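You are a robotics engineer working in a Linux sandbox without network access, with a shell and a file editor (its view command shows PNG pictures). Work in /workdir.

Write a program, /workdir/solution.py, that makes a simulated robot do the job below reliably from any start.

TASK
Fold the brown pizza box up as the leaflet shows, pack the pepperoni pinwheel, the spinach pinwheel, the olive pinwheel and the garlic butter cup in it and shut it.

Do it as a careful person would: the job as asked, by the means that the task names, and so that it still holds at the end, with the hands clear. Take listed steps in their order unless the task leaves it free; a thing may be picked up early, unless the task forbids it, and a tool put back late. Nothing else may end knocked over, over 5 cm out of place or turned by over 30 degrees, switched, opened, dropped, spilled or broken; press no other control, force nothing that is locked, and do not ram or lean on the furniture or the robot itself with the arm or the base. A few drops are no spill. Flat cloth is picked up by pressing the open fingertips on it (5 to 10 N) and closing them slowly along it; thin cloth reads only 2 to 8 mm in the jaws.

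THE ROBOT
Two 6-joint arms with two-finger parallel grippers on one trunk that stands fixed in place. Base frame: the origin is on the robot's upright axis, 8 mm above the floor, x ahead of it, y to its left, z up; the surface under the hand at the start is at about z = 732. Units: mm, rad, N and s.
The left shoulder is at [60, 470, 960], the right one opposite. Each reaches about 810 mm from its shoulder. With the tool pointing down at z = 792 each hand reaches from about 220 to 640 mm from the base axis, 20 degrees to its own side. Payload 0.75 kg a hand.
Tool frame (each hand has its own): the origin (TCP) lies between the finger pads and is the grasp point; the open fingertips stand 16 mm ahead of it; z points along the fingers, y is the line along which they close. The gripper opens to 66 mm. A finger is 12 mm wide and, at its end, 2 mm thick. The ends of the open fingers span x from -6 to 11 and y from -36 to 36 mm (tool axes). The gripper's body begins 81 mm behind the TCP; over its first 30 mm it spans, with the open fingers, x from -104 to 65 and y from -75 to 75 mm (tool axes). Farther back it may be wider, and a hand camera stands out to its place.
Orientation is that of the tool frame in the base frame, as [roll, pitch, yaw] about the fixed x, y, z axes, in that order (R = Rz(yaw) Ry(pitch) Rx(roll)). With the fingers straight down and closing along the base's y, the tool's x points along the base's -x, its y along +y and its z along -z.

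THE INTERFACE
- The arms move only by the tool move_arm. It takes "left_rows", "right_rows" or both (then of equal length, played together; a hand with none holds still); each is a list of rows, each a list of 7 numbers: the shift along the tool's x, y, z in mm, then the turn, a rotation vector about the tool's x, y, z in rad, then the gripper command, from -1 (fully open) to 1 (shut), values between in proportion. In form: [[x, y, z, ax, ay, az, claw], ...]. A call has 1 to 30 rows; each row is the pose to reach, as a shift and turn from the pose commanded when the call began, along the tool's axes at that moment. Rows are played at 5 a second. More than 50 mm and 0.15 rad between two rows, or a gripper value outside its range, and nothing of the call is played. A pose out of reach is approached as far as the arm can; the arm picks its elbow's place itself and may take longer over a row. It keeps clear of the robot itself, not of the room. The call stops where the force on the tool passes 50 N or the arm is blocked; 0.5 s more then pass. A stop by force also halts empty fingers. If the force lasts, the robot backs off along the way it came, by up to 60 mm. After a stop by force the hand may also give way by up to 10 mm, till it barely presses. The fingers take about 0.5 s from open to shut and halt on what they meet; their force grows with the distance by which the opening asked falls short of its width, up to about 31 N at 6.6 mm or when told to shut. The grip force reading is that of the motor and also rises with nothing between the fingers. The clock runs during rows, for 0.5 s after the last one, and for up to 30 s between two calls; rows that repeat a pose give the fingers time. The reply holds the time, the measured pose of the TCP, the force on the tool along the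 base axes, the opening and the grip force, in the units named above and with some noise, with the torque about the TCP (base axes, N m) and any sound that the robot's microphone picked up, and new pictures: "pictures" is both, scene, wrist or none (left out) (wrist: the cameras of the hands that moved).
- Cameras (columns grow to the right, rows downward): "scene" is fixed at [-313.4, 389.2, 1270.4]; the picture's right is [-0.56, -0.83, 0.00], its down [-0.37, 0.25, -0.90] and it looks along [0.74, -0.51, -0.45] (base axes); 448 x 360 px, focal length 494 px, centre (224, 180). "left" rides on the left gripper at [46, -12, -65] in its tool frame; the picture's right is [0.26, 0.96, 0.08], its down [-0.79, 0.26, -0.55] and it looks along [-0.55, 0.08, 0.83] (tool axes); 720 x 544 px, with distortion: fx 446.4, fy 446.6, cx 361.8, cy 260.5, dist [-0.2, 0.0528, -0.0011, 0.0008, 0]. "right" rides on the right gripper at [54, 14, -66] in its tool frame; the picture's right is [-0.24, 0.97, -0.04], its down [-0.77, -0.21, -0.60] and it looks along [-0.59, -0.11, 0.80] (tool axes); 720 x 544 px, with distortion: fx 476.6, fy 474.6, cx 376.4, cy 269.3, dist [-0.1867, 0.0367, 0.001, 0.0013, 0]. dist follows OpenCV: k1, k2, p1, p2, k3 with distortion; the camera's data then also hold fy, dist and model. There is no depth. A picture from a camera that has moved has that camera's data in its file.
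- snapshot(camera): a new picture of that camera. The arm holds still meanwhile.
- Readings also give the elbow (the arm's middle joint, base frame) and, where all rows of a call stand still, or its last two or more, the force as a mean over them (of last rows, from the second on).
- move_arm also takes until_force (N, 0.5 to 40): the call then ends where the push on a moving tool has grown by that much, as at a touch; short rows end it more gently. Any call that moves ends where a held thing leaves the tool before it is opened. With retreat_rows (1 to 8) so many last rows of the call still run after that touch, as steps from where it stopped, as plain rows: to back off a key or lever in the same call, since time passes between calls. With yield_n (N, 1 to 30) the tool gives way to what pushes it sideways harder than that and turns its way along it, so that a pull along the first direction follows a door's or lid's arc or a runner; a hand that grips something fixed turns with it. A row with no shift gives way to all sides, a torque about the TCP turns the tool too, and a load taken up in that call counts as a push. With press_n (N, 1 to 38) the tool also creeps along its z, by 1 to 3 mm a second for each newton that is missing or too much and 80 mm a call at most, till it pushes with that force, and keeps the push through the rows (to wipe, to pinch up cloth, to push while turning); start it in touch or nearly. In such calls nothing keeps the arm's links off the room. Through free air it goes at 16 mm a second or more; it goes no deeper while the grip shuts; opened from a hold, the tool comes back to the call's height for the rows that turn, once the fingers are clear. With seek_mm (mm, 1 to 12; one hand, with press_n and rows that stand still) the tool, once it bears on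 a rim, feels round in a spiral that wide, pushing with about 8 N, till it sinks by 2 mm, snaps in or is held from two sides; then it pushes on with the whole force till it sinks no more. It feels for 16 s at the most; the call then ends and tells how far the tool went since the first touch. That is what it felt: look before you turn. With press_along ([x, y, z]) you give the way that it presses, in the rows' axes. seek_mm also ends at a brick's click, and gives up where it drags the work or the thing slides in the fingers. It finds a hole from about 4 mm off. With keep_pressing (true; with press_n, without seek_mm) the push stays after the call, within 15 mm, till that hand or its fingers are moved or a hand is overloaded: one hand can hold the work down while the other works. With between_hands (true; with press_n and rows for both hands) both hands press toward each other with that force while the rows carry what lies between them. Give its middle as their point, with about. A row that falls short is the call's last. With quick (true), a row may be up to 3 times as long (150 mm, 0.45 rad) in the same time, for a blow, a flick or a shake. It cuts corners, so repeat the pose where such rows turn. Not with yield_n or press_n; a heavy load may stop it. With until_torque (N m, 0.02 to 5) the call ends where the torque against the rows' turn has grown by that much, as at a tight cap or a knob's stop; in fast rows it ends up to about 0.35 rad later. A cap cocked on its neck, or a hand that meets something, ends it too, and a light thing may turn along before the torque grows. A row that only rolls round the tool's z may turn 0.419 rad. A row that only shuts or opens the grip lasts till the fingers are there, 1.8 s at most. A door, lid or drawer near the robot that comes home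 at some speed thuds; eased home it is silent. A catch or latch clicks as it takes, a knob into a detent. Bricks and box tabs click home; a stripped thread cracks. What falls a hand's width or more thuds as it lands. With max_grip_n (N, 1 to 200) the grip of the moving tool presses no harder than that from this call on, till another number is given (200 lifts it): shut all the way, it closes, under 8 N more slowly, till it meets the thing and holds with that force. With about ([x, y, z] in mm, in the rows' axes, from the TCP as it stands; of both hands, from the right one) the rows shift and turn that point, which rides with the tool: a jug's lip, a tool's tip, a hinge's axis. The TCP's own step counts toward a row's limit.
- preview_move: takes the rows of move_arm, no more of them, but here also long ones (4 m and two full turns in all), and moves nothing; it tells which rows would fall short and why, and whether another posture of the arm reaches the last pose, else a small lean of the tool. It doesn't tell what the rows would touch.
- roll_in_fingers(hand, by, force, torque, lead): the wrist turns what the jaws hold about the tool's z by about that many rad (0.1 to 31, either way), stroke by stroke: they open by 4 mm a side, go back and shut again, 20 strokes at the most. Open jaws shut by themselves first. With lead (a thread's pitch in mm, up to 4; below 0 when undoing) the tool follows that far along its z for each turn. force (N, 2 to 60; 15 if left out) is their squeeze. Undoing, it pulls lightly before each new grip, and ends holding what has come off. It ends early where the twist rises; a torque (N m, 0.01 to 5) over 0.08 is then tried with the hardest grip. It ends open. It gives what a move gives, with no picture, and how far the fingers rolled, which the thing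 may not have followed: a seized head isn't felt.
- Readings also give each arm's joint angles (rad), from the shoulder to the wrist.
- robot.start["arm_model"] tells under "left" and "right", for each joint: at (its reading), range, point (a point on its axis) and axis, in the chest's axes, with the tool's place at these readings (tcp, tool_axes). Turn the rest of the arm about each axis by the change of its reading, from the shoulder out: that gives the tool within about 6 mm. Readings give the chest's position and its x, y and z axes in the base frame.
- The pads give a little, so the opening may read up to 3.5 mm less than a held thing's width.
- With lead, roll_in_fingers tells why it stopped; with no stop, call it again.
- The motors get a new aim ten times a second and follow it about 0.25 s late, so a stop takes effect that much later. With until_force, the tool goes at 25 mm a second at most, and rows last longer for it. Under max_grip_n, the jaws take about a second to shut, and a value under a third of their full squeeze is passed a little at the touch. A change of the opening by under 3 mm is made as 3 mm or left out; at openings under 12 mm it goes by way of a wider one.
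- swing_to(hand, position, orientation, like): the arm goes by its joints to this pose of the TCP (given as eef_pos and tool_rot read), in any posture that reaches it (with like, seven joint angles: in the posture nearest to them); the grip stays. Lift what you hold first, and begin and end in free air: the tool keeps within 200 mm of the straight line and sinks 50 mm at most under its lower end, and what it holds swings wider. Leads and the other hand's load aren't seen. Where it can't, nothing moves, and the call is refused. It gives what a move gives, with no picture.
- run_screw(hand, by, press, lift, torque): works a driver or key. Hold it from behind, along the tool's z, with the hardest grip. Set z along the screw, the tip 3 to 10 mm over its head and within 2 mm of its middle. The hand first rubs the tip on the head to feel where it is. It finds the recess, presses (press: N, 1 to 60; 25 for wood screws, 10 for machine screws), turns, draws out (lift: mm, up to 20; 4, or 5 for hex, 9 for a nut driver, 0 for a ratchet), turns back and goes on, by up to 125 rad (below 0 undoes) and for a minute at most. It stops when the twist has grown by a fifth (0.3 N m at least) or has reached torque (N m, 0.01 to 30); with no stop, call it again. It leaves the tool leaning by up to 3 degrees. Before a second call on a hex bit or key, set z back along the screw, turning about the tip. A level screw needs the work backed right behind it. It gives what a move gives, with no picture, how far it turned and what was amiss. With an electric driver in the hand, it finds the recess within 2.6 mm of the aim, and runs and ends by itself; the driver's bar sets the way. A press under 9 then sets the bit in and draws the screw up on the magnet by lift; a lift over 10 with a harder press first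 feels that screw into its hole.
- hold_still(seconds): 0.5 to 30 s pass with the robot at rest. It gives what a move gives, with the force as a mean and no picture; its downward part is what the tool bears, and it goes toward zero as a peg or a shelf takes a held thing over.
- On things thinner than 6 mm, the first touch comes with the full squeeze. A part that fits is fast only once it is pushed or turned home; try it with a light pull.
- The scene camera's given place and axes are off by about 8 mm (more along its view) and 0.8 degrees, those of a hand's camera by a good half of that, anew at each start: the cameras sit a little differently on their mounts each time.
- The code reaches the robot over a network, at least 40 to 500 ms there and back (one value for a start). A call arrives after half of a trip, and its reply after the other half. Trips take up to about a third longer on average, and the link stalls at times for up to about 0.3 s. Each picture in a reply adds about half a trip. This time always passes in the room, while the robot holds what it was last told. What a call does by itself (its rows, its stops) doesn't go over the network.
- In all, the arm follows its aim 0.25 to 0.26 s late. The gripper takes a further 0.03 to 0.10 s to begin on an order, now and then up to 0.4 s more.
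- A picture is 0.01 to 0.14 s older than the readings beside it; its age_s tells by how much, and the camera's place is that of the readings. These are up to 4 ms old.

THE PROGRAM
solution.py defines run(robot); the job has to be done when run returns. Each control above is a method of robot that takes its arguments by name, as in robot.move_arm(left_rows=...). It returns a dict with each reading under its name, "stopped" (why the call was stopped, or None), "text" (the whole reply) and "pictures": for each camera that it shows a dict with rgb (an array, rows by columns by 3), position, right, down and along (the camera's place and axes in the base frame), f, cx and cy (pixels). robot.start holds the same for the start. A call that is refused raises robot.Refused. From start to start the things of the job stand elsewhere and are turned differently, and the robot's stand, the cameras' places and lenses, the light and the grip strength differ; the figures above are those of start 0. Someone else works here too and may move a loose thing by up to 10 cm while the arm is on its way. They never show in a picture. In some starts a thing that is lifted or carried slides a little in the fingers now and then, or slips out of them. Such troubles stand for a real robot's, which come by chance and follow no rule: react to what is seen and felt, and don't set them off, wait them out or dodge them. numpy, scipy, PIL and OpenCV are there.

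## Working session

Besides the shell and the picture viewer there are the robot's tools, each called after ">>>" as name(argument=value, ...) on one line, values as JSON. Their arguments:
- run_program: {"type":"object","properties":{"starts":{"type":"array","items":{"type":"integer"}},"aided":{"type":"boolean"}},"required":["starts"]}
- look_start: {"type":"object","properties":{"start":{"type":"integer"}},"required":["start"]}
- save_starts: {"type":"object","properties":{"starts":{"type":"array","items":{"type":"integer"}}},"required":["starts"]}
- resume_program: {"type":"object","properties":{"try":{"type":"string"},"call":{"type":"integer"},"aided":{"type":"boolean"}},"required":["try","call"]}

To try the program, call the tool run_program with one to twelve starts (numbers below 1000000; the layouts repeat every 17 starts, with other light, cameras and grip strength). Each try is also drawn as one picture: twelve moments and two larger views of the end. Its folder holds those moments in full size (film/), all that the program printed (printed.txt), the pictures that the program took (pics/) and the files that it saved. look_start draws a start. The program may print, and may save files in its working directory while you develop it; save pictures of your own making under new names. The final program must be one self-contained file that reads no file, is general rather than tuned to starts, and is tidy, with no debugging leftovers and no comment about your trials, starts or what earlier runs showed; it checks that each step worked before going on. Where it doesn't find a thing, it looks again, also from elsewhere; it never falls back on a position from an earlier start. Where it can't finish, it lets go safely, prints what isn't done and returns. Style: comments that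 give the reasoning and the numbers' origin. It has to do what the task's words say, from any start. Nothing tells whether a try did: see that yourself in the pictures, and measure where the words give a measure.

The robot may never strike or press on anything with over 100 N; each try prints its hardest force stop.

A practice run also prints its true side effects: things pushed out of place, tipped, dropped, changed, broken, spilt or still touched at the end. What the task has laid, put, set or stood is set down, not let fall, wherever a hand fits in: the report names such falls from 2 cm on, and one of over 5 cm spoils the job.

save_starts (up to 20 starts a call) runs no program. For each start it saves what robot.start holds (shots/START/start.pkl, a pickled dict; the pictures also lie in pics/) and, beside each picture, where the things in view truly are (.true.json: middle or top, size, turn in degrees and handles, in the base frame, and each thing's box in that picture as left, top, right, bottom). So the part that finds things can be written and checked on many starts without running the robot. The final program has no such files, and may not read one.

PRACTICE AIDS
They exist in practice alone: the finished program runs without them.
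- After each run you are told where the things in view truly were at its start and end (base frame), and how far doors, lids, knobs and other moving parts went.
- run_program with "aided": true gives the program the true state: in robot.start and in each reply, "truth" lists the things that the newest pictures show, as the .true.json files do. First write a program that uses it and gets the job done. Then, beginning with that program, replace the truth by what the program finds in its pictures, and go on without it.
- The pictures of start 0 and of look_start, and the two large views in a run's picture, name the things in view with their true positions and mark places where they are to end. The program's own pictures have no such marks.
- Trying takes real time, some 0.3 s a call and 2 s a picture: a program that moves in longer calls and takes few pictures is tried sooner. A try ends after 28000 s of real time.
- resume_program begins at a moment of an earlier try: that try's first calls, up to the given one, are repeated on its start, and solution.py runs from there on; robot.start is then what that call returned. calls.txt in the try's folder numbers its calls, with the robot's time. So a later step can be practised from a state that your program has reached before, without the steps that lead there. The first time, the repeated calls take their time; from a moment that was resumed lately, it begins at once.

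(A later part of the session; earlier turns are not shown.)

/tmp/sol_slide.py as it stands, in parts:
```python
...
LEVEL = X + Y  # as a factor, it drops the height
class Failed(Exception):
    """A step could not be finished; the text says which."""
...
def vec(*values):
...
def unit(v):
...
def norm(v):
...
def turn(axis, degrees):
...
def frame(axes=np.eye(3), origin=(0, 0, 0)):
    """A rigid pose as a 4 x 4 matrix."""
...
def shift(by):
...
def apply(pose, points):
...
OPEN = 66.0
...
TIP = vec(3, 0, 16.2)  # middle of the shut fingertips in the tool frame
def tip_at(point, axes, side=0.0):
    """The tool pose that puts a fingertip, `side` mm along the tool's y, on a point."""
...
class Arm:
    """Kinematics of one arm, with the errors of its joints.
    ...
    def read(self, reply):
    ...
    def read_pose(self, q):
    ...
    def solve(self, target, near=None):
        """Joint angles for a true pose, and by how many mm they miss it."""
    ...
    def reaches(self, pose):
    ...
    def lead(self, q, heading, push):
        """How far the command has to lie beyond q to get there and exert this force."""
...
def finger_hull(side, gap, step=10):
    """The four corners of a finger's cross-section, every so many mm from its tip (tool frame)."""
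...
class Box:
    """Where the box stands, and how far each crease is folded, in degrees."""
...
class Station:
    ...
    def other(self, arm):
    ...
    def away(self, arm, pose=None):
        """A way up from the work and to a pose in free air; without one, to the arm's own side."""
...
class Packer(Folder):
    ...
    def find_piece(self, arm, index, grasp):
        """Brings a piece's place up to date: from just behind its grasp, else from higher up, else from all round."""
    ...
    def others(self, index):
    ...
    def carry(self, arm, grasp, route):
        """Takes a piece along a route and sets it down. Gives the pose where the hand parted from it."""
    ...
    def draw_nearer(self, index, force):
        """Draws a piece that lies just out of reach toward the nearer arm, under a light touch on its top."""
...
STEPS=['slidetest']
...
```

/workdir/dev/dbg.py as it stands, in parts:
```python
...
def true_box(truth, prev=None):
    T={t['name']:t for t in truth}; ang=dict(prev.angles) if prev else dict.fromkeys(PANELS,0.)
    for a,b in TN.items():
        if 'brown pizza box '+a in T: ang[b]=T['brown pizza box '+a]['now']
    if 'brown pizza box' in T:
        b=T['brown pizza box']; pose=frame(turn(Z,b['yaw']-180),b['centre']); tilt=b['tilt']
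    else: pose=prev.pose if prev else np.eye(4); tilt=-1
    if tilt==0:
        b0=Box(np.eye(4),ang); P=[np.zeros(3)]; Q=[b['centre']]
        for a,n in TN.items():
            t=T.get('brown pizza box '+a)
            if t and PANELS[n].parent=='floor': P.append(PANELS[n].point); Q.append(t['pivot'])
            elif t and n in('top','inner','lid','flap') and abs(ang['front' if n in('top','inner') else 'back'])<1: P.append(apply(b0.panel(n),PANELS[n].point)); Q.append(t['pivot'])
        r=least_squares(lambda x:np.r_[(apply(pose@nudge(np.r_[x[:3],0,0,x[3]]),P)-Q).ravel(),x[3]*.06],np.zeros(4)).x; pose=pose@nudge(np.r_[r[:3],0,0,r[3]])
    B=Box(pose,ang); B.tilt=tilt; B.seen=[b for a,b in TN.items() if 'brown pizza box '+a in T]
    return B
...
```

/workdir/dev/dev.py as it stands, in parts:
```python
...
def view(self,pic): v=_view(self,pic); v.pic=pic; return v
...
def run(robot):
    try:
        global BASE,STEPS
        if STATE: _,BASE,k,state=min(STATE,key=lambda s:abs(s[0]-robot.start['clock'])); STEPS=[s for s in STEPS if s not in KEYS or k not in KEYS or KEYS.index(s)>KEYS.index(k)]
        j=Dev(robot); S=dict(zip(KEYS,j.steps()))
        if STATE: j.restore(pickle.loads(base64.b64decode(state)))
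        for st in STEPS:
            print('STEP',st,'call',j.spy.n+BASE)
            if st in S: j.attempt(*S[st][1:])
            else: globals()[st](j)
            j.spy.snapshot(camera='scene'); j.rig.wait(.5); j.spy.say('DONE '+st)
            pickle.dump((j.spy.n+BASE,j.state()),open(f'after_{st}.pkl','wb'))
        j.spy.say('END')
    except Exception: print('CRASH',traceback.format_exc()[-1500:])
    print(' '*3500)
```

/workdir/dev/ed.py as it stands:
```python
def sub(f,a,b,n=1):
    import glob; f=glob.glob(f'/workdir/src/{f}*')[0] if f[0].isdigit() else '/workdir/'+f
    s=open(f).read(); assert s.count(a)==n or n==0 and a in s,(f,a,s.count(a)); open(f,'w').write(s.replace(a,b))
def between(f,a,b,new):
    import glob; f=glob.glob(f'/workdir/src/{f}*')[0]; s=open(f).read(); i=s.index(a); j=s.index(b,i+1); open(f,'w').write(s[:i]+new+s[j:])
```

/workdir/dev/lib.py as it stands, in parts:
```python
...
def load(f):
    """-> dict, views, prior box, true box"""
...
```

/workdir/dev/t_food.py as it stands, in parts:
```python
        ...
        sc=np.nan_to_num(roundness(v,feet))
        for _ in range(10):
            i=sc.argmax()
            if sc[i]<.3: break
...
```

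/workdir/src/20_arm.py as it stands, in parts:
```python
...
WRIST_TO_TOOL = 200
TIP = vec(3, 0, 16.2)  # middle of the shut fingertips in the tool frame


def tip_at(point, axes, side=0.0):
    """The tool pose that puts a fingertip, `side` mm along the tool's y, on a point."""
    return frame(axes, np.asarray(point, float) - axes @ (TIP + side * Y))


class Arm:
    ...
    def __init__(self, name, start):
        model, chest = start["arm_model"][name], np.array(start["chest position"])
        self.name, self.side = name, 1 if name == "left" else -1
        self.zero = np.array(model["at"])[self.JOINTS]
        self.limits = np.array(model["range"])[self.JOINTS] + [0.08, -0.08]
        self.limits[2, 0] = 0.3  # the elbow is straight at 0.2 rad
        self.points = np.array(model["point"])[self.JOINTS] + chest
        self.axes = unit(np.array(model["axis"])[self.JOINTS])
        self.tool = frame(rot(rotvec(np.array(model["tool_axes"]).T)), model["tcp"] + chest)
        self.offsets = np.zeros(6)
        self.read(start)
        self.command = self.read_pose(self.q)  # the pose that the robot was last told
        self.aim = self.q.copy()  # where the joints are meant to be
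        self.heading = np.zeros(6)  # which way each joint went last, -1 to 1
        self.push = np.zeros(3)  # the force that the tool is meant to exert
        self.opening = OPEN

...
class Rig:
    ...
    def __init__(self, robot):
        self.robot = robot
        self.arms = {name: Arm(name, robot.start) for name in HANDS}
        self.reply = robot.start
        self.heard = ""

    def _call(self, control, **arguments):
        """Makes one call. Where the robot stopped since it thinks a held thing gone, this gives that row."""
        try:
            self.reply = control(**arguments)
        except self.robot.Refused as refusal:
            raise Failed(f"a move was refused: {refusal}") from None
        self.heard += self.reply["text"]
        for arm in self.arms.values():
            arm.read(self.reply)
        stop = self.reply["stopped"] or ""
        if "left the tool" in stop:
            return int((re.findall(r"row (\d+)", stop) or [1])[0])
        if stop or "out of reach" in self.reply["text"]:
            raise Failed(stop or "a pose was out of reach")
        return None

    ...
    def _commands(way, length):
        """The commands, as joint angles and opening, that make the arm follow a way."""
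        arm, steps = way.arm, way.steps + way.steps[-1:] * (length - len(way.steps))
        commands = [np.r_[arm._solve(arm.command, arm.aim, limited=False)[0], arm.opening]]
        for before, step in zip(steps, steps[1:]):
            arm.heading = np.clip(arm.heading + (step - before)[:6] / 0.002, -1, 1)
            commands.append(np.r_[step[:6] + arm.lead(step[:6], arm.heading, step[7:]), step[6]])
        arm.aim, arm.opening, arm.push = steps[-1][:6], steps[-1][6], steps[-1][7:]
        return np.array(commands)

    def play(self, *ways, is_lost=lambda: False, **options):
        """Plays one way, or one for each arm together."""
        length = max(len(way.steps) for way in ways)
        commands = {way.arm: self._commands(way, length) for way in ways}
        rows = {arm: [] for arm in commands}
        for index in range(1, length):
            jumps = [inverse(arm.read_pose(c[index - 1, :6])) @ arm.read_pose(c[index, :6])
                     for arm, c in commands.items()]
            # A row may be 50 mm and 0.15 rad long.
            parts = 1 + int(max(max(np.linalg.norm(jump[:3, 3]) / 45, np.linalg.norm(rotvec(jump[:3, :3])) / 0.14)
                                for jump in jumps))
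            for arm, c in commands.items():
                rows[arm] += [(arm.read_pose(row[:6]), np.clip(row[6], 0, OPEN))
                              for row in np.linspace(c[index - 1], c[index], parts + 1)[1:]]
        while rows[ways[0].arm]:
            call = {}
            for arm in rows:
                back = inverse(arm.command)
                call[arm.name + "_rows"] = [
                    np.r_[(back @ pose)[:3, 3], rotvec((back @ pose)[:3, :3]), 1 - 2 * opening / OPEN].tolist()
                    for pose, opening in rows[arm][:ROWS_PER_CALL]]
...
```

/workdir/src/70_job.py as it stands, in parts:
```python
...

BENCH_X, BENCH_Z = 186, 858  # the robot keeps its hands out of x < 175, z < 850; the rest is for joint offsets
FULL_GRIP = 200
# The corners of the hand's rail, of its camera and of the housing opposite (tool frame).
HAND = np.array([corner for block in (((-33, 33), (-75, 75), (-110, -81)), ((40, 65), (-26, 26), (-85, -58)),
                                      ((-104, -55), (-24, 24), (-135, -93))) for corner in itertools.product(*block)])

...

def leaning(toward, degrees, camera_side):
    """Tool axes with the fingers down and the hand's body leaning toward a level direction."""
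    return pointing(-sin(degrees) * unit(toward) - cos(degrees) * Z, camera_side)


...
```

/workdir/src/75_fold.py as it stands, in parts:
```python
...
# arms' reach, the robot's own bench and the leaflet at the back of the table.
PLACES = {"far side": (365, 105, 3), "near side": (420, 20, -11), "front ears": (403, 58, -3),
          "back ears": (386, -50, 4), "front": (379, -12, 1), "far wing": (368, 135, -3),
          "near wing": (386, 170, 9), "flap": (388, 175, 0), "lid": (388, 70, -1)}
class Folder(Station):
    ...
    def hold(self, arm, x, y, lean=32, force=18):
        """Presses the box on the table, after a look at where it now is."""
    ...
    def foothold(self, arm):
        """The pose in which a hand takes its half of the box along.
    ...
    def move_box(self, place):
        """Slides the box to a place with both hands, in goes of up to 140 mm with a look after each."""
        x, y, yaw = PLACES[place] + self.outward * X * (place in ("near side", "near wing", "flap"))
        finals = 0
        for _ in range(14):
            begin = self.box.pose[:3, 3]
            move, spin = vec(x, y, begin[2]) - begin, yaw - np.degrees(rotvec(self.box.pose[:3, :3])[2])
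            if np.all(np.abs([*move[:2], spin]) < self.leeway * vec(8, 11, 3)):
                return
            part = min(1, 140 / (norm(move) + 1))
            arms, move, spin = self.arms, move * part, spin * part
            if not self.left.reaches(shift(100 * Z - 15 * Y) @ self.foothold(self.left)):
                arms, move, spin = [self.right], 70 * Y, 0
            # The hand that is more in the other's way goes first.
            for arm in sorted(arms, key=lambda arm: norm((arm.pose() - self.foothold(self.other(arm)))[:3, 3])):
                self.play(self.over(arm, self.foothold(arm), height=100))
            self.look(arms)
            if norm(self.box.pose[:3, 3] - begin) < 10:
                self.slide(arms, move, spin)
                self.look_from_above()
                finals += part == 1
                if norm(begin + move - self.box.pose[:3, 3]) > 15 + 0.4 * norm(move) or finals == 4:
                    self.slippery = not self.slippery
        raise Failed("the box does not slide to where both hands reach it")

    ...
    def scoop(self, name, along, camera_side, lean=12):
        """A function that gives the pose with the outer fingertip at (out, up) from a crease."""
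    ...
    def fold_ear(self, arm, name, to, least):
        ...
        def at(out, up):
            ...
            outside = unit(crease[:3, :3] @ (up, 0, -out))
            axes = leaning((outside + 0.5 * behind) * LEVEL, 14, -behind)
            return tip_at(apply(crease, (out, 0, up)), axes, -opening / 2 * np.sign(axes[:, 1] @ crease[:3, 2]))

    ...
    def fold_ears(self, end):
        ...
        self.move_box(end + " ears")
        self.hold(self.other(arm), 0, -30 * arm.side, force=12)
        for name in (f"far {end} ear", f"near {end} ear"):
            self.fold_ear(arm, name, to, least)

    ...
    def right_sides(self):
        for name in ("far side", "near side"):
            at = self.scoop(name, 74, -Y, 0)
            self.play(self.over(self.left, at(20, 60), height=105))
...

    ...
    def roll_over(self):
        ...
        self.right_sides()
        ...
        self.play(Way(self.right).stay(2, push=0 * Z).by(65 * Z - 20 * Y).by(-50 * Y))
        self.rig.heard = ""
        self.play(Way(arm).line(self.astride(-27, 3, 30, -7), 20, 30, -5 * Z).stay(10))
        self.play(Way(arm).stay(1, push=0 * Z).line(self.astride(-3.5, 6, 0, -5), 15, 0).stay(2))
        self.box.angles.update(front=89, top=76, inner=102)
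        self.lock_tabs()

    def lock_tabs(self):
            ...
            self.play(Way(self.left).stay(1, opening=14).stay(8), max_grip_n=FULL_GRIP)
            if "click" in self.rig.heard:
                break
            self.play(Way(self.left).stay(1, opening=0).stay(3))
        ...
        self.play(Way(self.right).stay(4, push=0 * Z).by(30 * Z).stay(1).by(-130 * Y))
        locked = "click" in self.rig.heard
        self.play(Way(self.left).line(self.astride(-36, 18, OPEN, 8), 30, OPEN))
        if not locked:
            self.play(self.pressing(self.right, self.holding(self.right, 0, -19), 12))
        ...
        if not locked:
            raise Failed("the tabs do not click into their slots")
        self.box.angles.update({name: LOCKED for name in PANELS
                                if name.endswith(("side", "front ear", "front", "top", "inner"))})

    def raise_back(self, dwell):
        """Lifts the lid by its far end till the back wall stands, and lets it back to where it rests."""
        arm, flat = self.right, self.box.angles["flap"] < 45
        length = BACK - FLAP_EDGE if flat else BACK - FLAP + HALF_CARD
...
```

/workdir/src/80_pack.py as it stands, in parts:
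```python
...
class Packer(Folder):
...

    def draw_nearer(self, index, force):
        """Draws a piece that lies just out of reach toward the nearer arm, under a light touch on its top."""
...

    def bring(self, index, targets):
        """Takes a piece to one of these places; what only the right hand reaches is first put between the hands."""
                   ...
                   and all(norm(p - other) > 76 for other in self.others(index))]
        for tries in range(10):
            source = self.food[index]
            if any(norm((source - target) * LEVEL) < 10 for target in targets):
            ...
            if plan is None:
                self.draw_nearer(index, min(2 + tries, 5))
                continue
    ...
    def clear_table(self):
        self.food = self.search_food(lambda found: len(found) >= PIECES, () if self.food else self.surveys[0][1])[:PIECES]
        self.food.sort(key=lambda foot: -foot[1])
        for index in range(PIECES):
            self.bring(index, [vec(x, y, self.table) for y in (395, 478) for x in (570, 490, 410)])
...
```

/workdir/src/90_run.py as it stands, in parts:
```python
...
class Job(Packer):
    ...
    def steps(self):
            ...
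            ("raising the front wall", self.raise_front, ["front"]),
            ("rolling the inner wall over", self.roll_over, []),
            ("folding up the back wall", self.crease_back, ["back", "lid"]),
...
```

```bash
cd /workdir && ./lg 069_134 'STEP clear' '' 170 | head -44; cat lg | head -20; python3 - <<'EOF'
import pickle,numpy as np
s=pickle.load(open('/workdir/shots/7/start.pkl','rb')); print(s['arm_model']['right']['range'])
EOF
```

```text
STEP clear call 31
[31] FOOD 12v [428 59]spi[-2 -3.8] [465 -39]oli[-3 -2.7] [551 41]pep[-3.2 -2.3]
[32 73s] P search_food:1450 r[19 -43 177] d[0.3 -0.9 -0.5] F[-5 -2 -1] g66.0/0.0 | 348 -289 734 yaw -16
[35] FOOD 13v [328 97]gar[2.6 -4.3] [428 60]spi[-2 -3.8] [465 -39]oli[-2.9 -2.7] [551 41]pep[-3.2 -2.3]
[36 85s] P find_piece:1464 r[18 -43 177] d[-0.4 -1.1 -0.6] F[-5 -2 -1] g66.0/0.0
[37 88s] P find_piece:1465 l[-141 377 63] d[-0.6 0.1 -0.4] F[-3 5 2] g66.0/0.1
[38] FOOD 1v [466 -35]oli[-2.4 1.5] [427 64]spi[-3.3 0.4] [327 98]gar[1.5 -3.3]
[39 91s] P carry:1535 l[-127 366 3] d[-0.6 0.5 0.5] F[-0 -0 3] g66.0/0.1
[40 94s] P carry:1536 l[-127 365 1] d[-1.2 0.3 -0.9] F[2 -2 2] g48.5/1.3
[41 95s] P carry:1546 l[-126 365 34] d[-0.1 -0.5 0.1] F[-1 1 -4] g48.5/1.7
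[42 99s] P carry:1546 l[22 719 33] d[-0.4 0.3 -0.5] F[-6 1 2] g48.1/2.5
[43 100s] P carry:1546 l[22 720 2] d[-0.3 0.9 0.5] F[3 0 2] g48.1/2.4
[44 102s] P carry:1551 l[23 720 70] d[0.6 0.9 1] F[-0 0 -3] g66.0/0.2
[45 103s] P find_piece:1464 r[18 -43 177] d[-0.7 -0.9 -0.5] F[-4 -3 -1] g66.0/0.0
[46 105s] P find_piece:1465 l[3 717 64] d[0.4 1 0.7] F[8 -1 -1] g66.0/0.1
[47] FOOD 1v [571 396]gar[2 -2.3]
[48 107s] P find_piece:1464 r[18 -42 178] d[-0.6 -0.2 0.1] F[-6 -3 -1] g66.0/0.0
[49 110s] P find_piece:1465 l[-35 367 65] d[0.2 -0.1 1.2] F[-6 6 2] g66.0/0.1
[50] FOOD 1v [429 62]spi[-1.2 -1.2] [465 -34]oli[-2.6 1.8] [550 44]pep[-4.2 0.7]
[51 114s] P carry:1535 l[-17 361 3] d[0.8 1.1 1.2] F[0 -2 2] g66.0/0.1
[52 117s] P carry:1536 l[-19 361 1] d[-0.8 1.8 -1.5] F[-3 2 2] g45.6/1.3
[53 118s] P carry:1546 l[-17 361 35] d[1.1 1.2 0.3] F[0 -1 -4] g45.6/1.4
[54 121s] P carry:1546 l[-54 696 33] d[0.3 -0.5 -0.3] F[6 -1 -3] g45.6/1.3
[55 122s] P carry:1546 l[-56 697 1] d[-2.2 0.7 -0.5] F[-2 0 4] g45.6/1.8
[56 125s] P carry:1551 l[-53 697 69] d[0.9 1 1] F[0 0 -4] g65.5/0.0
[57 126s] P find_piece:1464 r[17 -43 178] d[-1.3 -1.3 -0] F[-5 -3 -1] g66.0/0.1
[58 128s] P find_piece:1465 l[-74 695 65] d[0.1 1.1 1] F[7 -2 -4] g65.5/0.1
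[59] FOOD 1v [489 396]spi[-1.4 -2.1] [573 396]gar[4.4 -2]
[60 130s] P find_piece:1464 r[18 -43 178] d[-0.9 -1.3 -0.1] F[-6 -3 -1] g66.0/0.0
[61 134s] P find_piece:1465 l[69 390 65] d[-0.7 -0.1 1.7] F[-6 6 1] g65.5/0.1
[62] FOOD 1v [551 44]pep[-2.6 0.8] [466 -32]oli[-1.9 3.9]
[63 137s] P carry:1535 l[109 375 4] d[0.7 0.4 1] F[-8 6 2] g65.5/0.0
[64 143s] P carry:1536 l[111 375 5] d[3.2 -0.4 2.2] F[3 -2 1] g0.0/12.2
[65 145s] P carry:1551 l[110 375 70] d[1.3 0.5 1.8] F[-0 0 -4] g65.6/0.0
[66 146s] P find_piece:1464 r[18 -42 177] d[-1 -0.5 -0.4] F[-6 -3 -1] g66.0/0.1
[67 148s] P find_piece:1465 l[70 394 63] d[0.5 1 -0.1] F[8 -6 -2] g65.6/0.0
[68] FOOD 1v [626 8]pep[-7 2.3] [465 -32]oli[-2.7 4.1]
[70] FOOD 2v [467 -35]oli[-1.2 1] [630 6]pep[-2.6 -0.5]
[71 153s] P find_piece:1470 r[17 -43 177] d[-1.5 -1 -0.9] F[-4 -3 -1] g66.0/0.1
[72 156s] P find_piece:1464 r[17 -43 177] d[-1.3 -1.1 -1.3] F[-6 -2 -1] g66.0/0.0
[73 160s] P find_piece:1465 l[130 389 65] d[-0.1 1.1 1] F[1 -1 2] g65.6/0.0
[74] FOOD 1v [624 10]pep[-8.2 3.8]
[75 165s] P draw_nearer:1568 l[129 389 14] d[-2.6 2.1 -8.4] F[7 -7 -5] g11.9/0.0
[76 167s] P find_piece:1464 r[17 -43 177] d[-1.1 -1.7 -0.5] F[-5 -2 -1] g66.0/0.1
#!/bin/bash
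# ./lg run_start 'from regex' ['to regex'] [width] : compact log part
cat runs/${1/_/*}/printed.txt | awk "/$2/,/${3:-ZZZZ}/" | grep -v "view_from\|look_from_above\|^ *$" | sed 's/  */ /g; s/\[ /[/g; s/\. / /g; s/\.\]/]/g; s/ \]/]/g' | python3 -c "
import sys,re
last={}
for l in sys.stdin:
    l=l.rstrip()
    if ' | ' in l:
        a,b=l.split(' | ',1); m=re.match(r'(.*?yaw \S+(?: tilt \S+)?)(.*)',b); o=[]
        if m:
            if last.get('p')!=m[1]: o.append(m[1]); last['p']=m[1]
            for k,s,v in re.findall(r'(\w+)([=?])(-?\d+)',m[2]):
                if s=='=' and last.get(k)!=v: o.append(k+s+v); last[k]=v
        l=a+(' | '+' '.join(o) if o else '')
    print(l[:${4:-200}])
"
[[-3.05433, 3.05433], [-1.81514, 1.22173], [0.0, 0.0], [0.03491, 3.10669], [-3.05433, 3.05433], [-1.8326, 2.19911], [-3.05433, 3.05433]]
```

```bash
cd /workdir && grep -c "warmth + view.light" src/60_food.py; cat > /tmp/r.py <<'EOF'
exec(open('/workdir/dev/lib.py').read()); exec(open('/workdir/src/70_job.py').read())
s=pickle.load(open('/workdir/shots/7/start.pkl','rb')); a=Arm('left',s); print(a.points[:2],a.limits[1])
inward=unit(vec(-570,470,0)); sh=a.points[0]*LEVEL
for m,e in ((.08,.3),(.03,.3),(.03,.25)):
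  a.limits[1,1]=1.2217-m; a.limits[2,0]=e
  for table in (729,740,752):
    o=[]
    for lean,h in ((0,4),(24,5),(37,6),(42,8),(46,9),(50,10),(55,10)):
        r=max(r for r in range(560,800,2) if a.reaches(tip_at(sh-r*inward+(table+h)*Z,leaning(inward,lean,inward))))
        P=tip_at(sh-r*inward+(table+h)*Z,leaning(inward,lean,inward)); q=a.solve(P)[0]
        o.append(f'{lean}:{r}({q[1]:.2f},{q[2]:.2f})')
    print(m,e,table,*o)
for lean in (37,42,46,50,55):
    for side in (1,-1):
        P=tip_at(0*Z,leaning(inward,lean,side*inward)); print(lean,side,apply(P,HAND)[:,2].min().round(),apply(P,finger_hull(1,66))[:,2].min().round(1),end=' | ')
    print()
EOF
python3 /tmp/r.py; ./lg 069_134 'STEP clear' '' 170 | sed -n 45,57p
```

```text
1
[[ 60.1 470.1 911.9]
 [ 60.1 470.1 959.9]] [-1.7  1.1]
0.08 0.3 729 0:582(1.13,0.72) 24:666(1.14,0.76) 37:698(1.13,0.86) 42:708(1.13,0.90) 46:716(1.14,0.92) 50:720(1.14,0.96) 55:722(1.14,1.02)
0.08 0.3 740 0:586(1.14,0.67) 24:668(1.13,0.75) 37:704(1.14,0.81) 42:714(1.14,0.85) 46:720(1.13,0.89) 50:726(1.14,0.92) 55:730(1.14,0.97)
0.08 0.3 752 0:588(1.14,0.64) 24:672(1.13,0.70) 37:708(1.14,0.77) 42:718(1.13,0.82) 46:726(1.14,0.84) 50:732(1.14,0.88) 55:736(1.14,0.93)
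0.03 0.3 729 0:590(1.19,0.61) 24:674(1.19,0.66) 37:708(1.19,0.75) 42:718(1.18,0.80) 46:726(1.19,0.82) 50:732(1.19,0.85) 55:734(1.18,0.92)
0.03 0.3 740 0:592(1.19,0.57) 24:676(1.18,0.64) 37:712(1.19,0.71) 42:724(1.19,0.74) 46:730(1.18,0.79) 50:736(1.18,0.82) 55:740(1.18,0.88)
0.03 0.3 752 0:594(1.19,0.54) 24:678(1.18,0.61) 37:716(1.19,0.67) 42:728(1.19,0.70) 46:736(1.19,0.73) 50:742(1.19,0.77) 55:746(1.18,0.83)
0.03 0.25 729 0:590(1.19,0.61) 24:674(1.19,0.66) 37:708(1.19,0.75) 42:718(1.18,0.80) 46:726(1.19,0.82) 50:732(1.19,0.85) 55:734(1.18,0.92)
0.03 0.25 740 0:592(1.19,0.57) 24:676(1.18,0.64) 37:712(1.19,0.71) 42:724(1.19,0.74) 46:730(1.18,0.79) 50:736(1.18,0.82) 55:740(1.18,0.88)
0.03 0.25 752 0:594(1.19,0.54) 24:678(1.18,0.61) 37:716(1.19,0.67) 42:728(1.19,0.70) 46:736(1.19,0.73) 50:742(1.19,0.77) 55:746(1.18,0.83)
37 1 22.0 -3.0 | 37 -1 23.0 -3.0 | 
42 1 14.0 -3.3 | 42 -1 10.0 -3.3 | 
46 1 7.0 -3.6 | 46 -1 -1.0 -3.6 | 
50 1 0.0 -3.8 | 50 -1 -12.0 -3.8 | 
55 1 -8.0 -4.1 | 55 -1 -25.0 -4.1 | 
[77 169s] P find_piece:1465 l[112 398 63] d[0.7 2.5 -0.3] F[9 -6 -3] g65.8/0.2
[78] FOOD 1v [626 9]pep[-6.2 2.5]
[80] FOOD 2v [467 -35]oli[-0.7 0.8] [630 6]pep[-2.5 -0.5]
[81 174s] P find_piece:1470 r[18 -43 178] d[-0.9 -1.2 -0.2] F[-6 -2 -1] g66.0/0.1
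[82 178s] P find_piece:1464 r[18 -42 177] d[-0.7 -0.5 -0.4] F[-6 -3 -2] g66.0/0.0
[83 180s] P find_piece:1465 l[130 389 64] d[0.3 1 0.3] F[-6 5 2] g65.8/0.0
[84] FOOD 1v [628 7]pep[-4 0.9]
[85 186s] P draw_nearer:1568 l[132 390 10] d[-4.5 4.3 -12.2] F[6 -4 -4] g11.9/0.1
[86 187s] P find_piece:1464 r[18 -42 178] d[-0.7 -0.6 -0.3] F[-6 -3 -1] g66.0/0.1
[87 189s] P find_piece:1465 l[112 397 62] d[1.2 1.3 -1.1] F[7 -6 -3] g66.0/0.1
[88] FOOD 1v [626 9]pep[-6 2.5]
[90] FOOD 2v [468 -36]oli[-0.3 0.4] [631 5]pep[-1.2 -1]
[91 194s] P find_piece:1470 r[17 -43 178] d[-1.4 -1.2 -0.3] F[-5 -4 -1] g66.0/0.0
```

```bash
cd /workdir && python3 - <<'EOF'
exec(open('/workdir/dev/ed.py').read())
sub('20','''        self.limits = np.array(model["range"])[self.JOINTS] + [0.08, -0.08]
''','''        self.limits = np.array(model["range"])[self.JOINTS] + [0.08, -0.08]  # room for offsets and leads
        self.limits[1, 1] += 0.05  # this one bounds the reach on the table, and its offset is small
''')
between('80','    def draw_nearer','    def bring','''    def draw_nearer(self, index):
        """Draws a piece that lies too far out to be lifted over the table, toward the nearer arm."""
        source = self.food[index]
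        arm = min(self.arms, key=lambda arm: norm(arm.points[0] - source))
        inward = unit((arm.points[0] - source) * LEVEL)

        def grasp(short, lean=46):  # leaning any more, the hand's body would meet the table
            return tip_at(source + short * inward + 11 * Z, leaning(inward, lean, inward))

        # Taken more than 20 mm short of its middle, the piece would be squeezed away.
        short = next((short for short in range(-6, 21, 2) if arm.reaches(grasp(short))), None)
        if short is None or any(norm(source + 90 * inward - other) < 110 for other in self.others(index)):
            raise Failed("a piece lies where neither hand can take it")
        self.find_piece(arm, index, grasp(short + 6, 36))
        if norm(self.food[index] - source) < 12:
            parted = self.carry(arm, grasp(short), [grasp(short + 60, 40)])
            self.food[index] = (apply(parted, TIP) - short * inward) * LEVEL + source[2] * Z
            self.find_piece(arm, index, grasp(60, 30))

''')
sub('80','''        for tries in range(10):
            source = self.food[index]''','''        for _ in range(10):
            source = self.food[index]''')
sub('80','self.draw_nearer(index, min(2 + tries, 5))','self.draw_nearer(index)')
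sub('80','''        self.food.sort(key=lambda foot: -foot[1])
''','''        # The nearer pieces go first, as the hand leans over their places to reach the farther ones.
        self.food.sort(key=lambda foot: min(norm(foot - arm.points[0]) for arm in self.arms))
''')
sub('75','''            if not self.left.reaches(shift(100 * Z - 15 * Y) @ self.foothold(self.left)):''',
'''            if not all(self.left.reaches(shift(up * Z - 20 * Y) @ self.foothold(self.left)) for up in (0, 100)):''')
EOF
cat > /tmp/r.py <<'EOF'
import sys; sys.argv=['x']
src=open('/workdir/mock').read(); exec(src[:src.index('for st in STEPS:')])
import json,glob
for L in range(17):
    T={t['name']:t for f in glob.glob(f'/workdir/shots/{L}/pics/*.true.json') for t in json.load(open(f))['things']}
    b=T['brown pizza box']; j.box=Box(frame(turn(Z,b['yaw']-180),b['centre']))
    f=j.foothold(j.left)
    print(L,np.round(b['centre']),round(b['yaw']-180)%360,j.left.reaches(shift(100*Z-15*Y)@f),all(j.left.reaches(shift(u*Z-20*Y)@f) for u in(0,100)),[(k[:3],*np.round(t['centre'][:2]).astype(int).tolist(),int(min(norm((t['centre']-a.points[0])[:2]) for a in j.arms))) for k,t in T.items() if 'pinw' in k or 'cup' in k],[np.round(t['centre'][:2]).tolist() for k,t in T.items() if 'leaf' in k])
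EOF
./mk all >/dev/null; python3 /tmp/r.py
```

```text
0 [ 339. -142.  733.] 352 True True [('pep', 563, 156, 592), ('gar', 390, 123, 478)] [[743.0, -100.0]]
1 [ 345. -270.  751.] 359 True True [('pep', 613, -96, 667), ('spi', 459, 129, 524), ('oli', 411, -7, 580), ('gar', 283, -8, 512)] []
2 [ 401. -199.  733.] 9 True True [('pep', 393, 88, 506), ('spi', 531, 28, 645), ('oli', 521, 147, 562), ('gar', 300, 163, 389)] []
3 [ 360. -194.  741.] 353 True True [('pep', 554, -15, 671), ('spi', 535, 83, 612), ('oli', 447, 57, 565), ('gar', 286, 87, 444)] [[648.0, -302.0]]
4 [ 421. -136.  745.] 10 True True [('pep', 293, 83, 451), ('spi', 373, 191, 419), ('oli', 643, 177, 652), ('gar', 454, 173, 493)] []
5 [326. -90. 751.] 7 True True [('pep', 278, 136, 398), ('spi', 554, 134, 597), ('oli', 535, -58, 628), ('gar', 529, 31, 642)] []
6 [ 312. -145.  750.] 356 True True [('pep', 297, 173, 379), ('spi', 305, 87, 454), ('oli', 530, 86, 606), ('gar', 427, 187, 463)] []
7 [ 450. -235.  743.] 356 False False [('pep', 432, 153, 488), ('spi', 550, 144, 588), ('oli', 624, 138, 654), ('gar', 331, 94, 463)] []
8 [ 376. -156.  745.] 349 True True [('pep', 294, 85, 450), ('spi', 510, 116, 572), ('oli', 587, 186, 598), ('gar', 421, 72, 537)] []
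9 [ 334. -162.  737.] 353 True True [('pep', 374, 196, 416), ('spi', 471, 130, 533), ('oli', 370, 91, 489), ('gar', 543, 130, 590)] []
10 [ 384. -146.  743.] 3 True True [('pep', 394, 124, 480), ('spi', 289, 244, 321), ('oli', 523, 200, 535), ('gar', 566, 50, 657)] []
11 [ 291. -163.  732.] 1 True True [('pep', 449, 191, 478), ('spi', 525, 41, 632), ('oli', 384, 157, 450), ('gar', 243, 131, 385)] [[611.0, -264.0]]
12 [ 317. -238.  732.] 1 True True [('pep', 260, 156, 372), ('spi', 506, -52, 611), ('oli', 354, 138, 443), ('gar', 500, 40, 615)] []
13 [ 363. -160.  741.] 348 True True [('pep', 622, 97, 674), ('spi', 399, 116, 490), ('oli', 508, 143, 554), ('gar', 587, 10, 699)] []
14 [ 431. -347.  746.] 1 False False [('pep', 553, -27, 662), ('spi', 377, -7, 560), ('oli', 568, -145, 602), ('gar', 299, -93, 446)] []
15 [ 348. -289.  734.] 344 False False [('pep', 554, 44, 652), ('spi', 430, 63, 550), ('oli', 469, -36, 596), ('gar', 325, 100, 455)] [[734.0, -409.0]]
16 [ 320. -168.  750.] 2 True True [('pep', 511, 148, 554), ('spi', 319, 66, 479), ('oli', 441, 13, 595), ('gar', 423, 157, 479)] []
```

```bash
cd /workdir && python3 - <<'EOF'
exec(open('/workdir/dev/ed.py').read())
sub('80','any(norm(source + 90 * inward - other) < 110 for','any(norm(source + 130 * inward - other) < 85 for')
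between('70','BENCH_X, BENCH_Z','def leaning','''FULL_GRIP = 200


''')
sub('20','''

def tip_at(''','''# Points on the hand's rail, on its camera and on the housing opposite (tool frame).
HAND = np.array([point for block in (((-33, 33), (-75, 75), (-110, -81)), ((40, 65), (-26, 26), (-85, -58)),
                                     ((-104, -55), (-24, 24), (-135, -93)))
                 for point in itertools.product(*(np.linspace(*span, 3) for span in block))])
BENCH_X, BENCH_Z = 175, 850  # the robot keeps its hands out of what is both nearer and lower than this


def clear_of_bench(pose):
    """Whether the robot will take a true pose, with a margin for the joints' offsets."""
    points = apply(pose, HAND)
    return not np.any((points[:, 0] < BENCH_X + 11) & (points[:, 2] < BENCH_Z + 8))


def kept_off_bench(command):
    """A command, shifted ahead if the robot would balk at it; a push can put it centimetres from the hand."""
    points = apply(command, HAND)
    low = np.clip((BENCH_Z + 16 - points[:, 2]) / 10, 0, 1)
    return shift(np.max(low * (BENCH_X + 5 - points[:, 0]), initial=0) * X) @ command


def tip_at(''')
sub('20','TIP = vec(3, 0, 16.2)  # middle of the shut fingertips in the tool frame#','TIP = vec(3, 0, 16.2)  # middle of the shut fingertips in the tool frame\n#')
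sub('20','''[(arm.read_pose(row[:6]), np.clip(row[6], 0, OPEN))''','''[(kept_off_bench(arm.read_pose(row[:6])), np.clip(row[6], 0, OPEN))''')
sub('20','np.linalg.norm(jump[:3, 3]) / 45','np.linalg.norm(jump[:3, 3]) / 40')
sub('75','"front ears": (403, 58, -3)','"front ears": (400, 58, -3)')
sub('75','"back ears": (386, -50, 4), "front": (379, -12, 1)','"back ears": (392, -50, 0), "front": (394, -16, -2)')
sub('75','at = self.scoop(name, 74, -Y, 0)','at = self.scoop(name, 74, -Y, -10)')
sub('75','''        self.rig.heard = ""
''','')
sub('75','''            if "click" in self.rig.heard:
''','''            if self.rig.clicked:
''')
sub('75','''        locked = "click" in self.rig.heard
''','''        locked = self.rig.clicked
''')
sub('20','self.heard = ""','self.clicked = False  # nothing clicks in this job but the tabs')
sub('20','self.heard += self.reply["text"]','self.clicked |= "click" in self.reply["text"]')
sub('mock',"s.rig.heard+='click'*(k.get('max_grip_n')==9)","s.rig.clicked|=(k.get('max_grip_n')==9)")
sub('win',"j.rig.heard+='click'*(k.get('max_grip_n')==9)","j.rig.clicked|=(k.get('max_grip_n')==9)")
EOF
grep -h -o "heard[^]]*" runs/0[456]*/printed.txt | sed 's/[0-9.]\+//g' | sort | uniq -c | sort -rn | head; for d in runs/05[3789]* runs/069*; do awk -v d=$d '/^STEP/{s=$2} /click/{print d,s}' $d/printed.txt; done | awk '{print $2}' | sort | uniq -c; ./mk centre-open,shut; ./win
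```

```text
     22 heard: click, click'
     21 roll
      2 rollfail
fside 365.0 105.0 3 [(29, 'l:prise_up'), (81, 'r:hold'), (85, 'l:walk_under')] best 365.0 105.0 3 [29, 81, 85]
    joint (0.17, 1, 'l:walk_under', 1, -1, -1)
nside 420.0 20.0 -11 [(82, 'r:hold'), (23, 'l:raise_panel'), (45, 'r:hold')] best 420.0 20.0 -11 [82, 23, 45]
    joint (0.06, 5, 'l:walk_under', -1, -1, 1)
fears 403.0 58.0 -3 [(17, 'l:bend'), (22, 'l:bend'), (68, 'r:hold')] best 403.0 58.0 -3 [17, 22, 68]
    joint (0.1, 1, 'l:bend', 1, -1, -1)
bears 386.0 -50.0 4 [(23, 'r:bend'), (6, 'r:bend'), (-7, 'r:bend')] best 386.0 -50.0 4 [23, 6, -7]
    joint (0.09, 5, 'r:bend', -1, 1, -1)
front 379.0 -12.0 1 [(108, 'l:walk_under'), (99, 'l:prise_up'), (86, 'r:hold')] best 379.0 -12.0 1 [108, 99, 86]
    joint (0.4, 1, 'l:walk_under', 1, -1, -1)
roll 379.0 -12.0 1 [(3, 'l:right_sides'), (0, 'r:lock_tabs'), (39, 'l:bend')] best 379.0 -12.0 1 [3, 0, 39]
    joint (0.07, 1, 'r:lock_tabs', 1, 1, -1)
back 368.0 135.0 -3 [(18, 'r:raise_back'), (80, 'r:raise_back'), (53, 'r:walk_under')] best 368.0 135.0 -3 [18, 80, 53]
    joint (0.39, 1, 'r:raise_back', 1, 1, 1)
fwing 368.0 135.0 -3 [(24, 'r:prise_up'), (67, 'l:hold'), (10, 'r:walk_under')] best 368.0 135.0 -3 [24, 67, 10]
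    joint (0.15, 1, 'r:walk_under', 1, 1, 1)
nwing 386.0 170.0 9 [(57, 'l:hold'), (17, 'r:raise_panel'), (40, 'l:hold')] best 386.0 170.0 9 [57, 17, 40]
    joint (0.03, 5, 'r:walk_under', -1, 1, -1)
flap 388.0 175.0 0 [(81, 'l:hold'), (72, 'r:bend'), (22, 'r:walk_under')] best 388.0 175.0 0 [81, 72, 22]
    joint (0.29, 1, 'l:hold', 1, -1, 1)
open 388.0 70.0 -1 [(52, 'r:raise_back'), (97, 'r:prise_up'), (28, 'r:walk_under')] best 388.0 70.0 -1 [52, 97, 28]
    joint (0.46, 1, 'l:hold', 1, -1, -1)
shut 388.0 70.0 -1 [(69, 'r:shut'), (103, 'l:shut'), (90, 'r:shut')] best 388.0 70.0 -1 [69, 103, 90]
    joint (0.34, 1, 'r:shut', 1, 1, 1)Traceback (most recent call last):
  File "<stdin>", line 30, in <module>
  File "<string>", line 3, in sub
AssertionError: ('/workdir/src/20_arm.py', 'TIP = vec(3, 0, 16.2)  # middle of the shut fingertips in the tool frame#', 0)
```

```bash
cd /workdir && python3 - <<'EOF'
exec(open('/workdir/dev/ed.py').read())
sub('20','''[(arm.read_pose(row[:6]), np.clip(row[6], 0, OPEN))''','''[(kept_off_bench(arm.read_pose(row[:6])), np.clip(row[6], 0, OPEN))''')
sub('20','np.linalg.norm(jump[:3, 3]) / 45','np.linalg.norm(jump[:3, 3]) / 40')
sub('75','"front ears": (403, 58, -3)','"front ears": (400, 58, -3)')
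sub('75','"back ears": (386, -50, 4), "front": (379, -12, 1)','"back ears": (392, -50, 0), "front": (394, -16, -2)')
sub('75','at = self.scoop(name, 74, -Y, 0)','at = self.scoop(name, 74, -Y, -10)')
sub('75','''        self.rig.heard = ""
''','')
sub('75','''            if "click" in self.rig.heard:
''','''            if self.rig.clicked:
''')
sub('75','''        locked = "click" in self.rig.heard
''','')
sub('75','if not locked:','if not self.rig.clicked:',2)
sub('75','''        self.box.angles.update(front=89, top=76, inner=102)
        self.lock_tabs()
''','''        self.box.angles.update(front=89, top=76, inner=102)
''')
sub('75','''            raise Failed("the tabs do not click into their slots")
''','''            raise Failed("the tabs do not click into their slots")

    def finish_front(self):
        if not self.rig.clicked:
            self.roll_over()
            self.lock_tabs()
''')
sub('90','self.roll_over','self.finish_front')
sub('75','''            axes = leaning((outside + 0.5 * behind) * LEVEL, 14, -behind)''','''            axes = leaning((outside + 0.5 * behind) * LEVEL, 14, -behind - 0.12 * X * (name == "near back ear"))''')
sub('20','self.heard = ""','self.clicked = False  # nothing clicks in this job but the tabs')
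sub('20','self.heard += self.reply["text"]','self.clicked |= "click" in self.reply["text"]')
sub('mock',"s.rig.heard+='click'*(k.get('max_grip_n')==9)","s.rig.clicked|=(k.get('max_grip_n')==9)")
sub('win',"j.rig.heard+='click'*(k.get('max_grip_n')==9)","j.rig.clicked|=(k.get('max_grip_n')==9)")
EOF
sed -n 1,32p src/20_arm.py; ./mk centre-open,shut; ./win | grep -A1 "^fears\|^bears\|^front\|^roll"; ./mk centre-roll; (CMD=16 ./mock > /tmp/m1 & OFF=-8,11,3 CMD=16 ./mock > /tmp/m2; wait); cat /tmp/m1 /tmp/m2 | cut -c1-200
```

```text
# --------------------------------------------------------------------------- arms

OPEN = 66.0
WRIST_TO_TOOL = 200
TIP = vec(3, 0, 16.2)  # middle of the shut fingertips in the tool frame
# Points on the hand's rail, on its camera and on the housing opposite (tool frame).
HAND = np.array([point for block in (((-33, 33), (-75, 75), (-110, -81)), ((40, 65), (-26, 26), (-85, -58)),
                                     ((-104, -55), (-24, 24), (-135, -93)))
                 for point in itertools.product(*(np.linspace(*span, 3) for span in block))])
BENCH_X, BENCH_Z = 175, 850  # the robot keeps its hands out of what is both nearer and lower than this


def clear_of_bench(pose):
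    """Whether the robot will take a true pose, with a margin for the joints' offsets."""
    points = apply(pose, HAND)
    return not np.any((points[:, 0] < BENCH_X + 11) & (points[:, 2] < BENCH_Z + 8))


def kept_off_bench(command):
    """A command, shifted ahead if the robot would balk at it; a push can put it centimetres from the hand."""
    points = apply(command, HAND)
    low = np.clip((BENCH_Z + 16 - points[:, 2]) / 10, 0, 1)
    return shift(np.max(low * (BENCH_X + 5 - points[:, 0]), initial=0) * X) @ command


def tip_at(point, axes, side=0.0):
    """The tool pose that puts a fingertip, `side` mm along the tool's y, on a point."""
    return frame(axes, np.asarray(point, float) - axes @ (TIP + side * Y))


class Arm:
    """Kinematics of one arm, with the errors of its joints.
fears 400.0 58.0 -3 [(20, 'l:bend'), (19, 'l:bend'), (70, 'r:hold')] best 400.0 58.0 -3 [20, 19, 70]
    joint (0.12, 1, 'l:bend', 1, -1, -1)
bears 392.0 -50.0 0 [(32, 'r:bend'), (1, 'r:bend'), (-4, 'r:bend')] best 392.0 -50.0 0 [32, 1, -4]
    joint (0.09, 5, 'r:bend', -1, 1, -1)
front 394.0 -16.0 -2 [(82, 'l:walk_under'), (99, 'l:prise_up'), (75, 'r:hold')] best 394.0 -16.0 -2 [82, 99, 75]
    joint (0.32, 1, 'l:walk_under', 1, -1, -1)
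roll 394.0 -16.0 -2 [(0, 'r:lock_tabs'), (13, 'r:lock_tabs'), (28, 'l:bend')] best 394.0 -16.0 -2 [0, 13, 28]
    joint (0.0, 1, 'r:lock_tabs', 1, 1, -1)
centre 
   view_from:954 survey_blank:964 {'wrist': 0.18} 
   survey_blank:961 survey_blank:18 {'wrist': 0.18} fside 
   bend:1181 raise_panel:1206 {'hands': 26.67} l:fS 
   bend:1185 raise_panel:1206 {'hands': 26.67} 
   bend:1189 raise_panel:1206 {'hands': 26.67} nside 
   bend:1181 raise_panel:1206 {'hands': 21.53} l:nS 
   bend:1185 raise_panel:1206 {'hands': 21.53} 
   bend:1189 raise_panel:1206 {'hands': 21.53} fears bears 
   bend:1181 fold_ear:1230 {'hands': 22.02, 'leaf': -2.42} l:fFE l:nFE r:fBE 
   bend:1185 fold_ear:1230 {'hands': 22.02} l:fFE l:nFE 
   bend:1189 fold_ear:1230 {'hands': 22.02} l:fFE l:nFE 
   bend:1181 fold_ear:1230 {'hands': 17.67, 'cmd': 12.33} l:fFE l:nFE r:nBE 
   bend:1185 fold_ear:1230 {'hands': 17.67, 'cmd': 12.33} l:fFE l:nFE 
   bend:1189 fold_ear:1230 {'hands': 17.67, 'cmd': 12.33} l:fFE l:nFE front 
   raise_front:1254 <module>:67 {'box': 7.19} l:far tab l:front l:inner l:top r:fBE r:nBE roll 
   bend:1181 right_sides:1265 {'hands': 17.83} l:fS r:fBE r:nBE 
   bend:1185 right_sides:1265 {'hands': 17.83} r:fBE r:nBE 
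   bend:1189 right_sides:1265 {'hands': 17.83} l:fS r:fBE r:nBE 
   bend:1181 right_sides:1265 {'hands': 17.83} l:nS r:fBE r:nBE 
   bend:1185 right_sides:1265 {'hands': 17.83} r:fBE r:nBE 
   bend:1189 right_sides:1265 {'hands': 17.83} l:nS r:fBE r:nBE 
   roll_over:1294 finish_front:1330 {'hands': 26.44} l:fFE l:inner l:top r:fBE r:nBE 
   roll_over:1295 finish_front:1330 {'box': 0.91} l:fFE l:far tab l:front l:inner l:top 
   roll_over:1296 finish_front:1330 {'box': 0.05} l:fFE l:far tab l:front l:inner seconds 758.4
centre 
   view_from:954 survey_blank:964 {'wrist': 0.19} 
   survey_blank:961 survey_blank:18 {'wrist': 0.19} fside 
   bend:1181 raise_panel:1206 {'hands': 26.67} l:fS 
   bend:1185 raise_panel:1206 {'hands': 26.67} 
   bend:1189 raise_panel:1206 {'hands': 26.67} nside 
   walk_under:1145 prise_up:1125 {'roll': 2.91} 
   walk_under:1148 prise_up:1125 {'roll': 2.91} l:nS 
   walk_under:1149 prise_up:1125 {'wrist': 0.25, 'roll': 2.88} l:nS 
   walk_under:1156 prise_up:1125 {'wrist': 0.25} l:nS 
   bend:1181 raise_panel:1206 {'hands': 21.52} l:nS 
   bend:1185 raise_panel:1206 {'hands': 21.52} 
   bend:1189 raise_panel:1206 {'hands': 21.52} fears bears 
   bend:1181 fold_ear:1230 {'hands': 22.02, 'leaf': -3.38} l:fFE l:nFE r:fBE 
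   bend:1185 fold_ear:1230 {'hands': 22.02} l:fFE l:nFE 
   bend:1189 fold_ear:1230 {'hands': 22.02} l:fFE l:nFE 
   bend:1181 fold_ear:1230 {'hands': 17.7, 'cmd': 12.37} l:fFE l:nFE r:nBE 
   bend:1185 fold_ear:1230 {'hands': 17.7, 'cmd': 12.37} l:fFE l:nFE 
   bend:1189 fold_ear:1230 {'hands': 17.7, 'cmd': 12.37} l:fFE l:nFE front 
   raise_front:1254 <module>:67 {'box': 7.19} l:far tab l:front l:inner l:top r:fBE r:nBE roll 
   bend:1181 right_sides:1265 {'hands': 17.82} l:fS r:fBE r:nBE 
   bend:1185 right_sides:1265 {'hands': 17.82} r:fBE r:nBE 
   bend:1189 right_sides:1265 {'hands': 17.82} l:fS r:fBE r:nBE 
   bend:1181 right_sides:1265 {'hands': 17.83} l:nS r:fBE r:nBE 
   bend:1185 right_sides:1265 {'hands': 17.83} r:fBE r:nBE 
   bend:1189 right_sides:1265 {'hands': 17.83} l:nS r:fBE r:nBE 
   roll_over:1294 finish_front:1330 {'hands': 26.44} l:fFE l:inner l:top r:fBE r:nBE 
   roll_over:1295 finish_front:1330 {'box': 0.91} l:fFE l:far tab l:front l:inner l:top 
   roll_over:1296 finish_front:1330 {'box': 0.05} l:fFE l:far tab l:front l:inner seconds 796.4
```

```bash
cd /workdir && python3 - <<'EOF'
exec(open('/workdir/dev/ed.py').read())
sub('75','-behind - 0.12 * X * (name == "near back ear"))','-behind - 0.08 * X * (name == "near back ear"))')
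sub('75','self.hold(self.other(arm), 0, -30 * arm.side, force=12)','self.hold(self.other(arm), 2 * (end == "back"), -30 * arm.side, force=12)')
sub('20','''        self.limits = np.array(model["range"])[self.JOINTS] + [0.08, -0.08]  # room for offsets and leads
''','''        self.range = np.array(model["range"])[self.JOINTS] + [0.01, -0.01]
        self.limits = self.range + [0.07, -0.07]  # for planning, with room for offsets and leads
''')
sub('20','''            commands.append(np.r_[step[:6] + arm.lead(step[:6], arm.heading, step[7:]), step[6]])
''','''            angles = step[:6] + arm.lead(step[:6], arm.heading, step[7:])
            commands.append(np.r_[np.clip(angles, *arm.range.T), step[6]])
''')
sub('mock',"m['cmd']=999\n","m['cmd']=999; m['cj1']=min((a.range[1,1]-c[:,1]).min() for a,c in cm.items()); m['celb']=min(c[:,2].min() for c in cm.values()); m['cben']=-max((kept_off_bench(a.read_pose(q[:6]))-a.read_pose(q[:6]))[0,3] for a,c in cm.items() for q in c[::-2])\n")
sub('mock',"lim=dict(","lim=dict(cj1=.03,celb=.3,cben=-.1,")
EOF
./mk centre-open,shut; ./win -b | grep -A1 "^roll"; ./mk fears-roll;  (OFF=8,11,-3 CMD=16 ./mock > /tmp/m1 & OFF=-8,11,3 CMD=16 ./mock > /tmp/m2; wait); cat /tmp/m1 /tmp/m2 | grep "cmd\|cj1\|celb\|cben\|FAIL\|seconds\|elbow" | cut -c1-200
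```

```text
roll 394.0 -16.0 -2 [(0, 'r:lock_tabs'), (13, 'r:lock_tabs'), (28, 'l:bend')] best 404.0 -16.0 3 [12, 14, 33]
    joint (0.0, 1, 'r:lock_tabs', 1, 1, -1)
   bend:1183 fold_ear:1232 {'hands': 19.03, 'cmd': 13.43} l:fFE l:nFE r:nBE 
   bend:1187 fold_ear:1232 {'hands': 19.03, 'cmd': 13.43} l:fFE l:nFE 
   bend:1191 fold_ear:1232 {'hands': 19.03, 'cmd': 13.43} l:fFE l:nFE front 
   roll_over:1298 finish_front:1332 {'box': 0.05} l:fFE l:far tab l:front l:inner   FAILED the right hand cannot reach [333.  96. 833.] [('finish_front', 1333), ('lock_tabs', 1307), ('line', 254)]
seconds 442.8
   bend:1183 fold_ear:1232 {'hands': 19.05, 'cmd': 13.62} l:fFE l:nFE r:nBE 
   bend:1187 fold_ear:1232 {'hands': 19.05, 'cmd': 13.62} l:fFE l:nFE 
   bend:1191 fold_ear:1232 {'hands': 19.05, 'cmd': 13.62} l:fFE l:nFE front 
   lock_tabs:1319 finish_front:1333 {'cben': -0.38} l:fFE l:far tab l:front l:inner l:top r:front r:inner r:nFE r:top seconds 461.2
```

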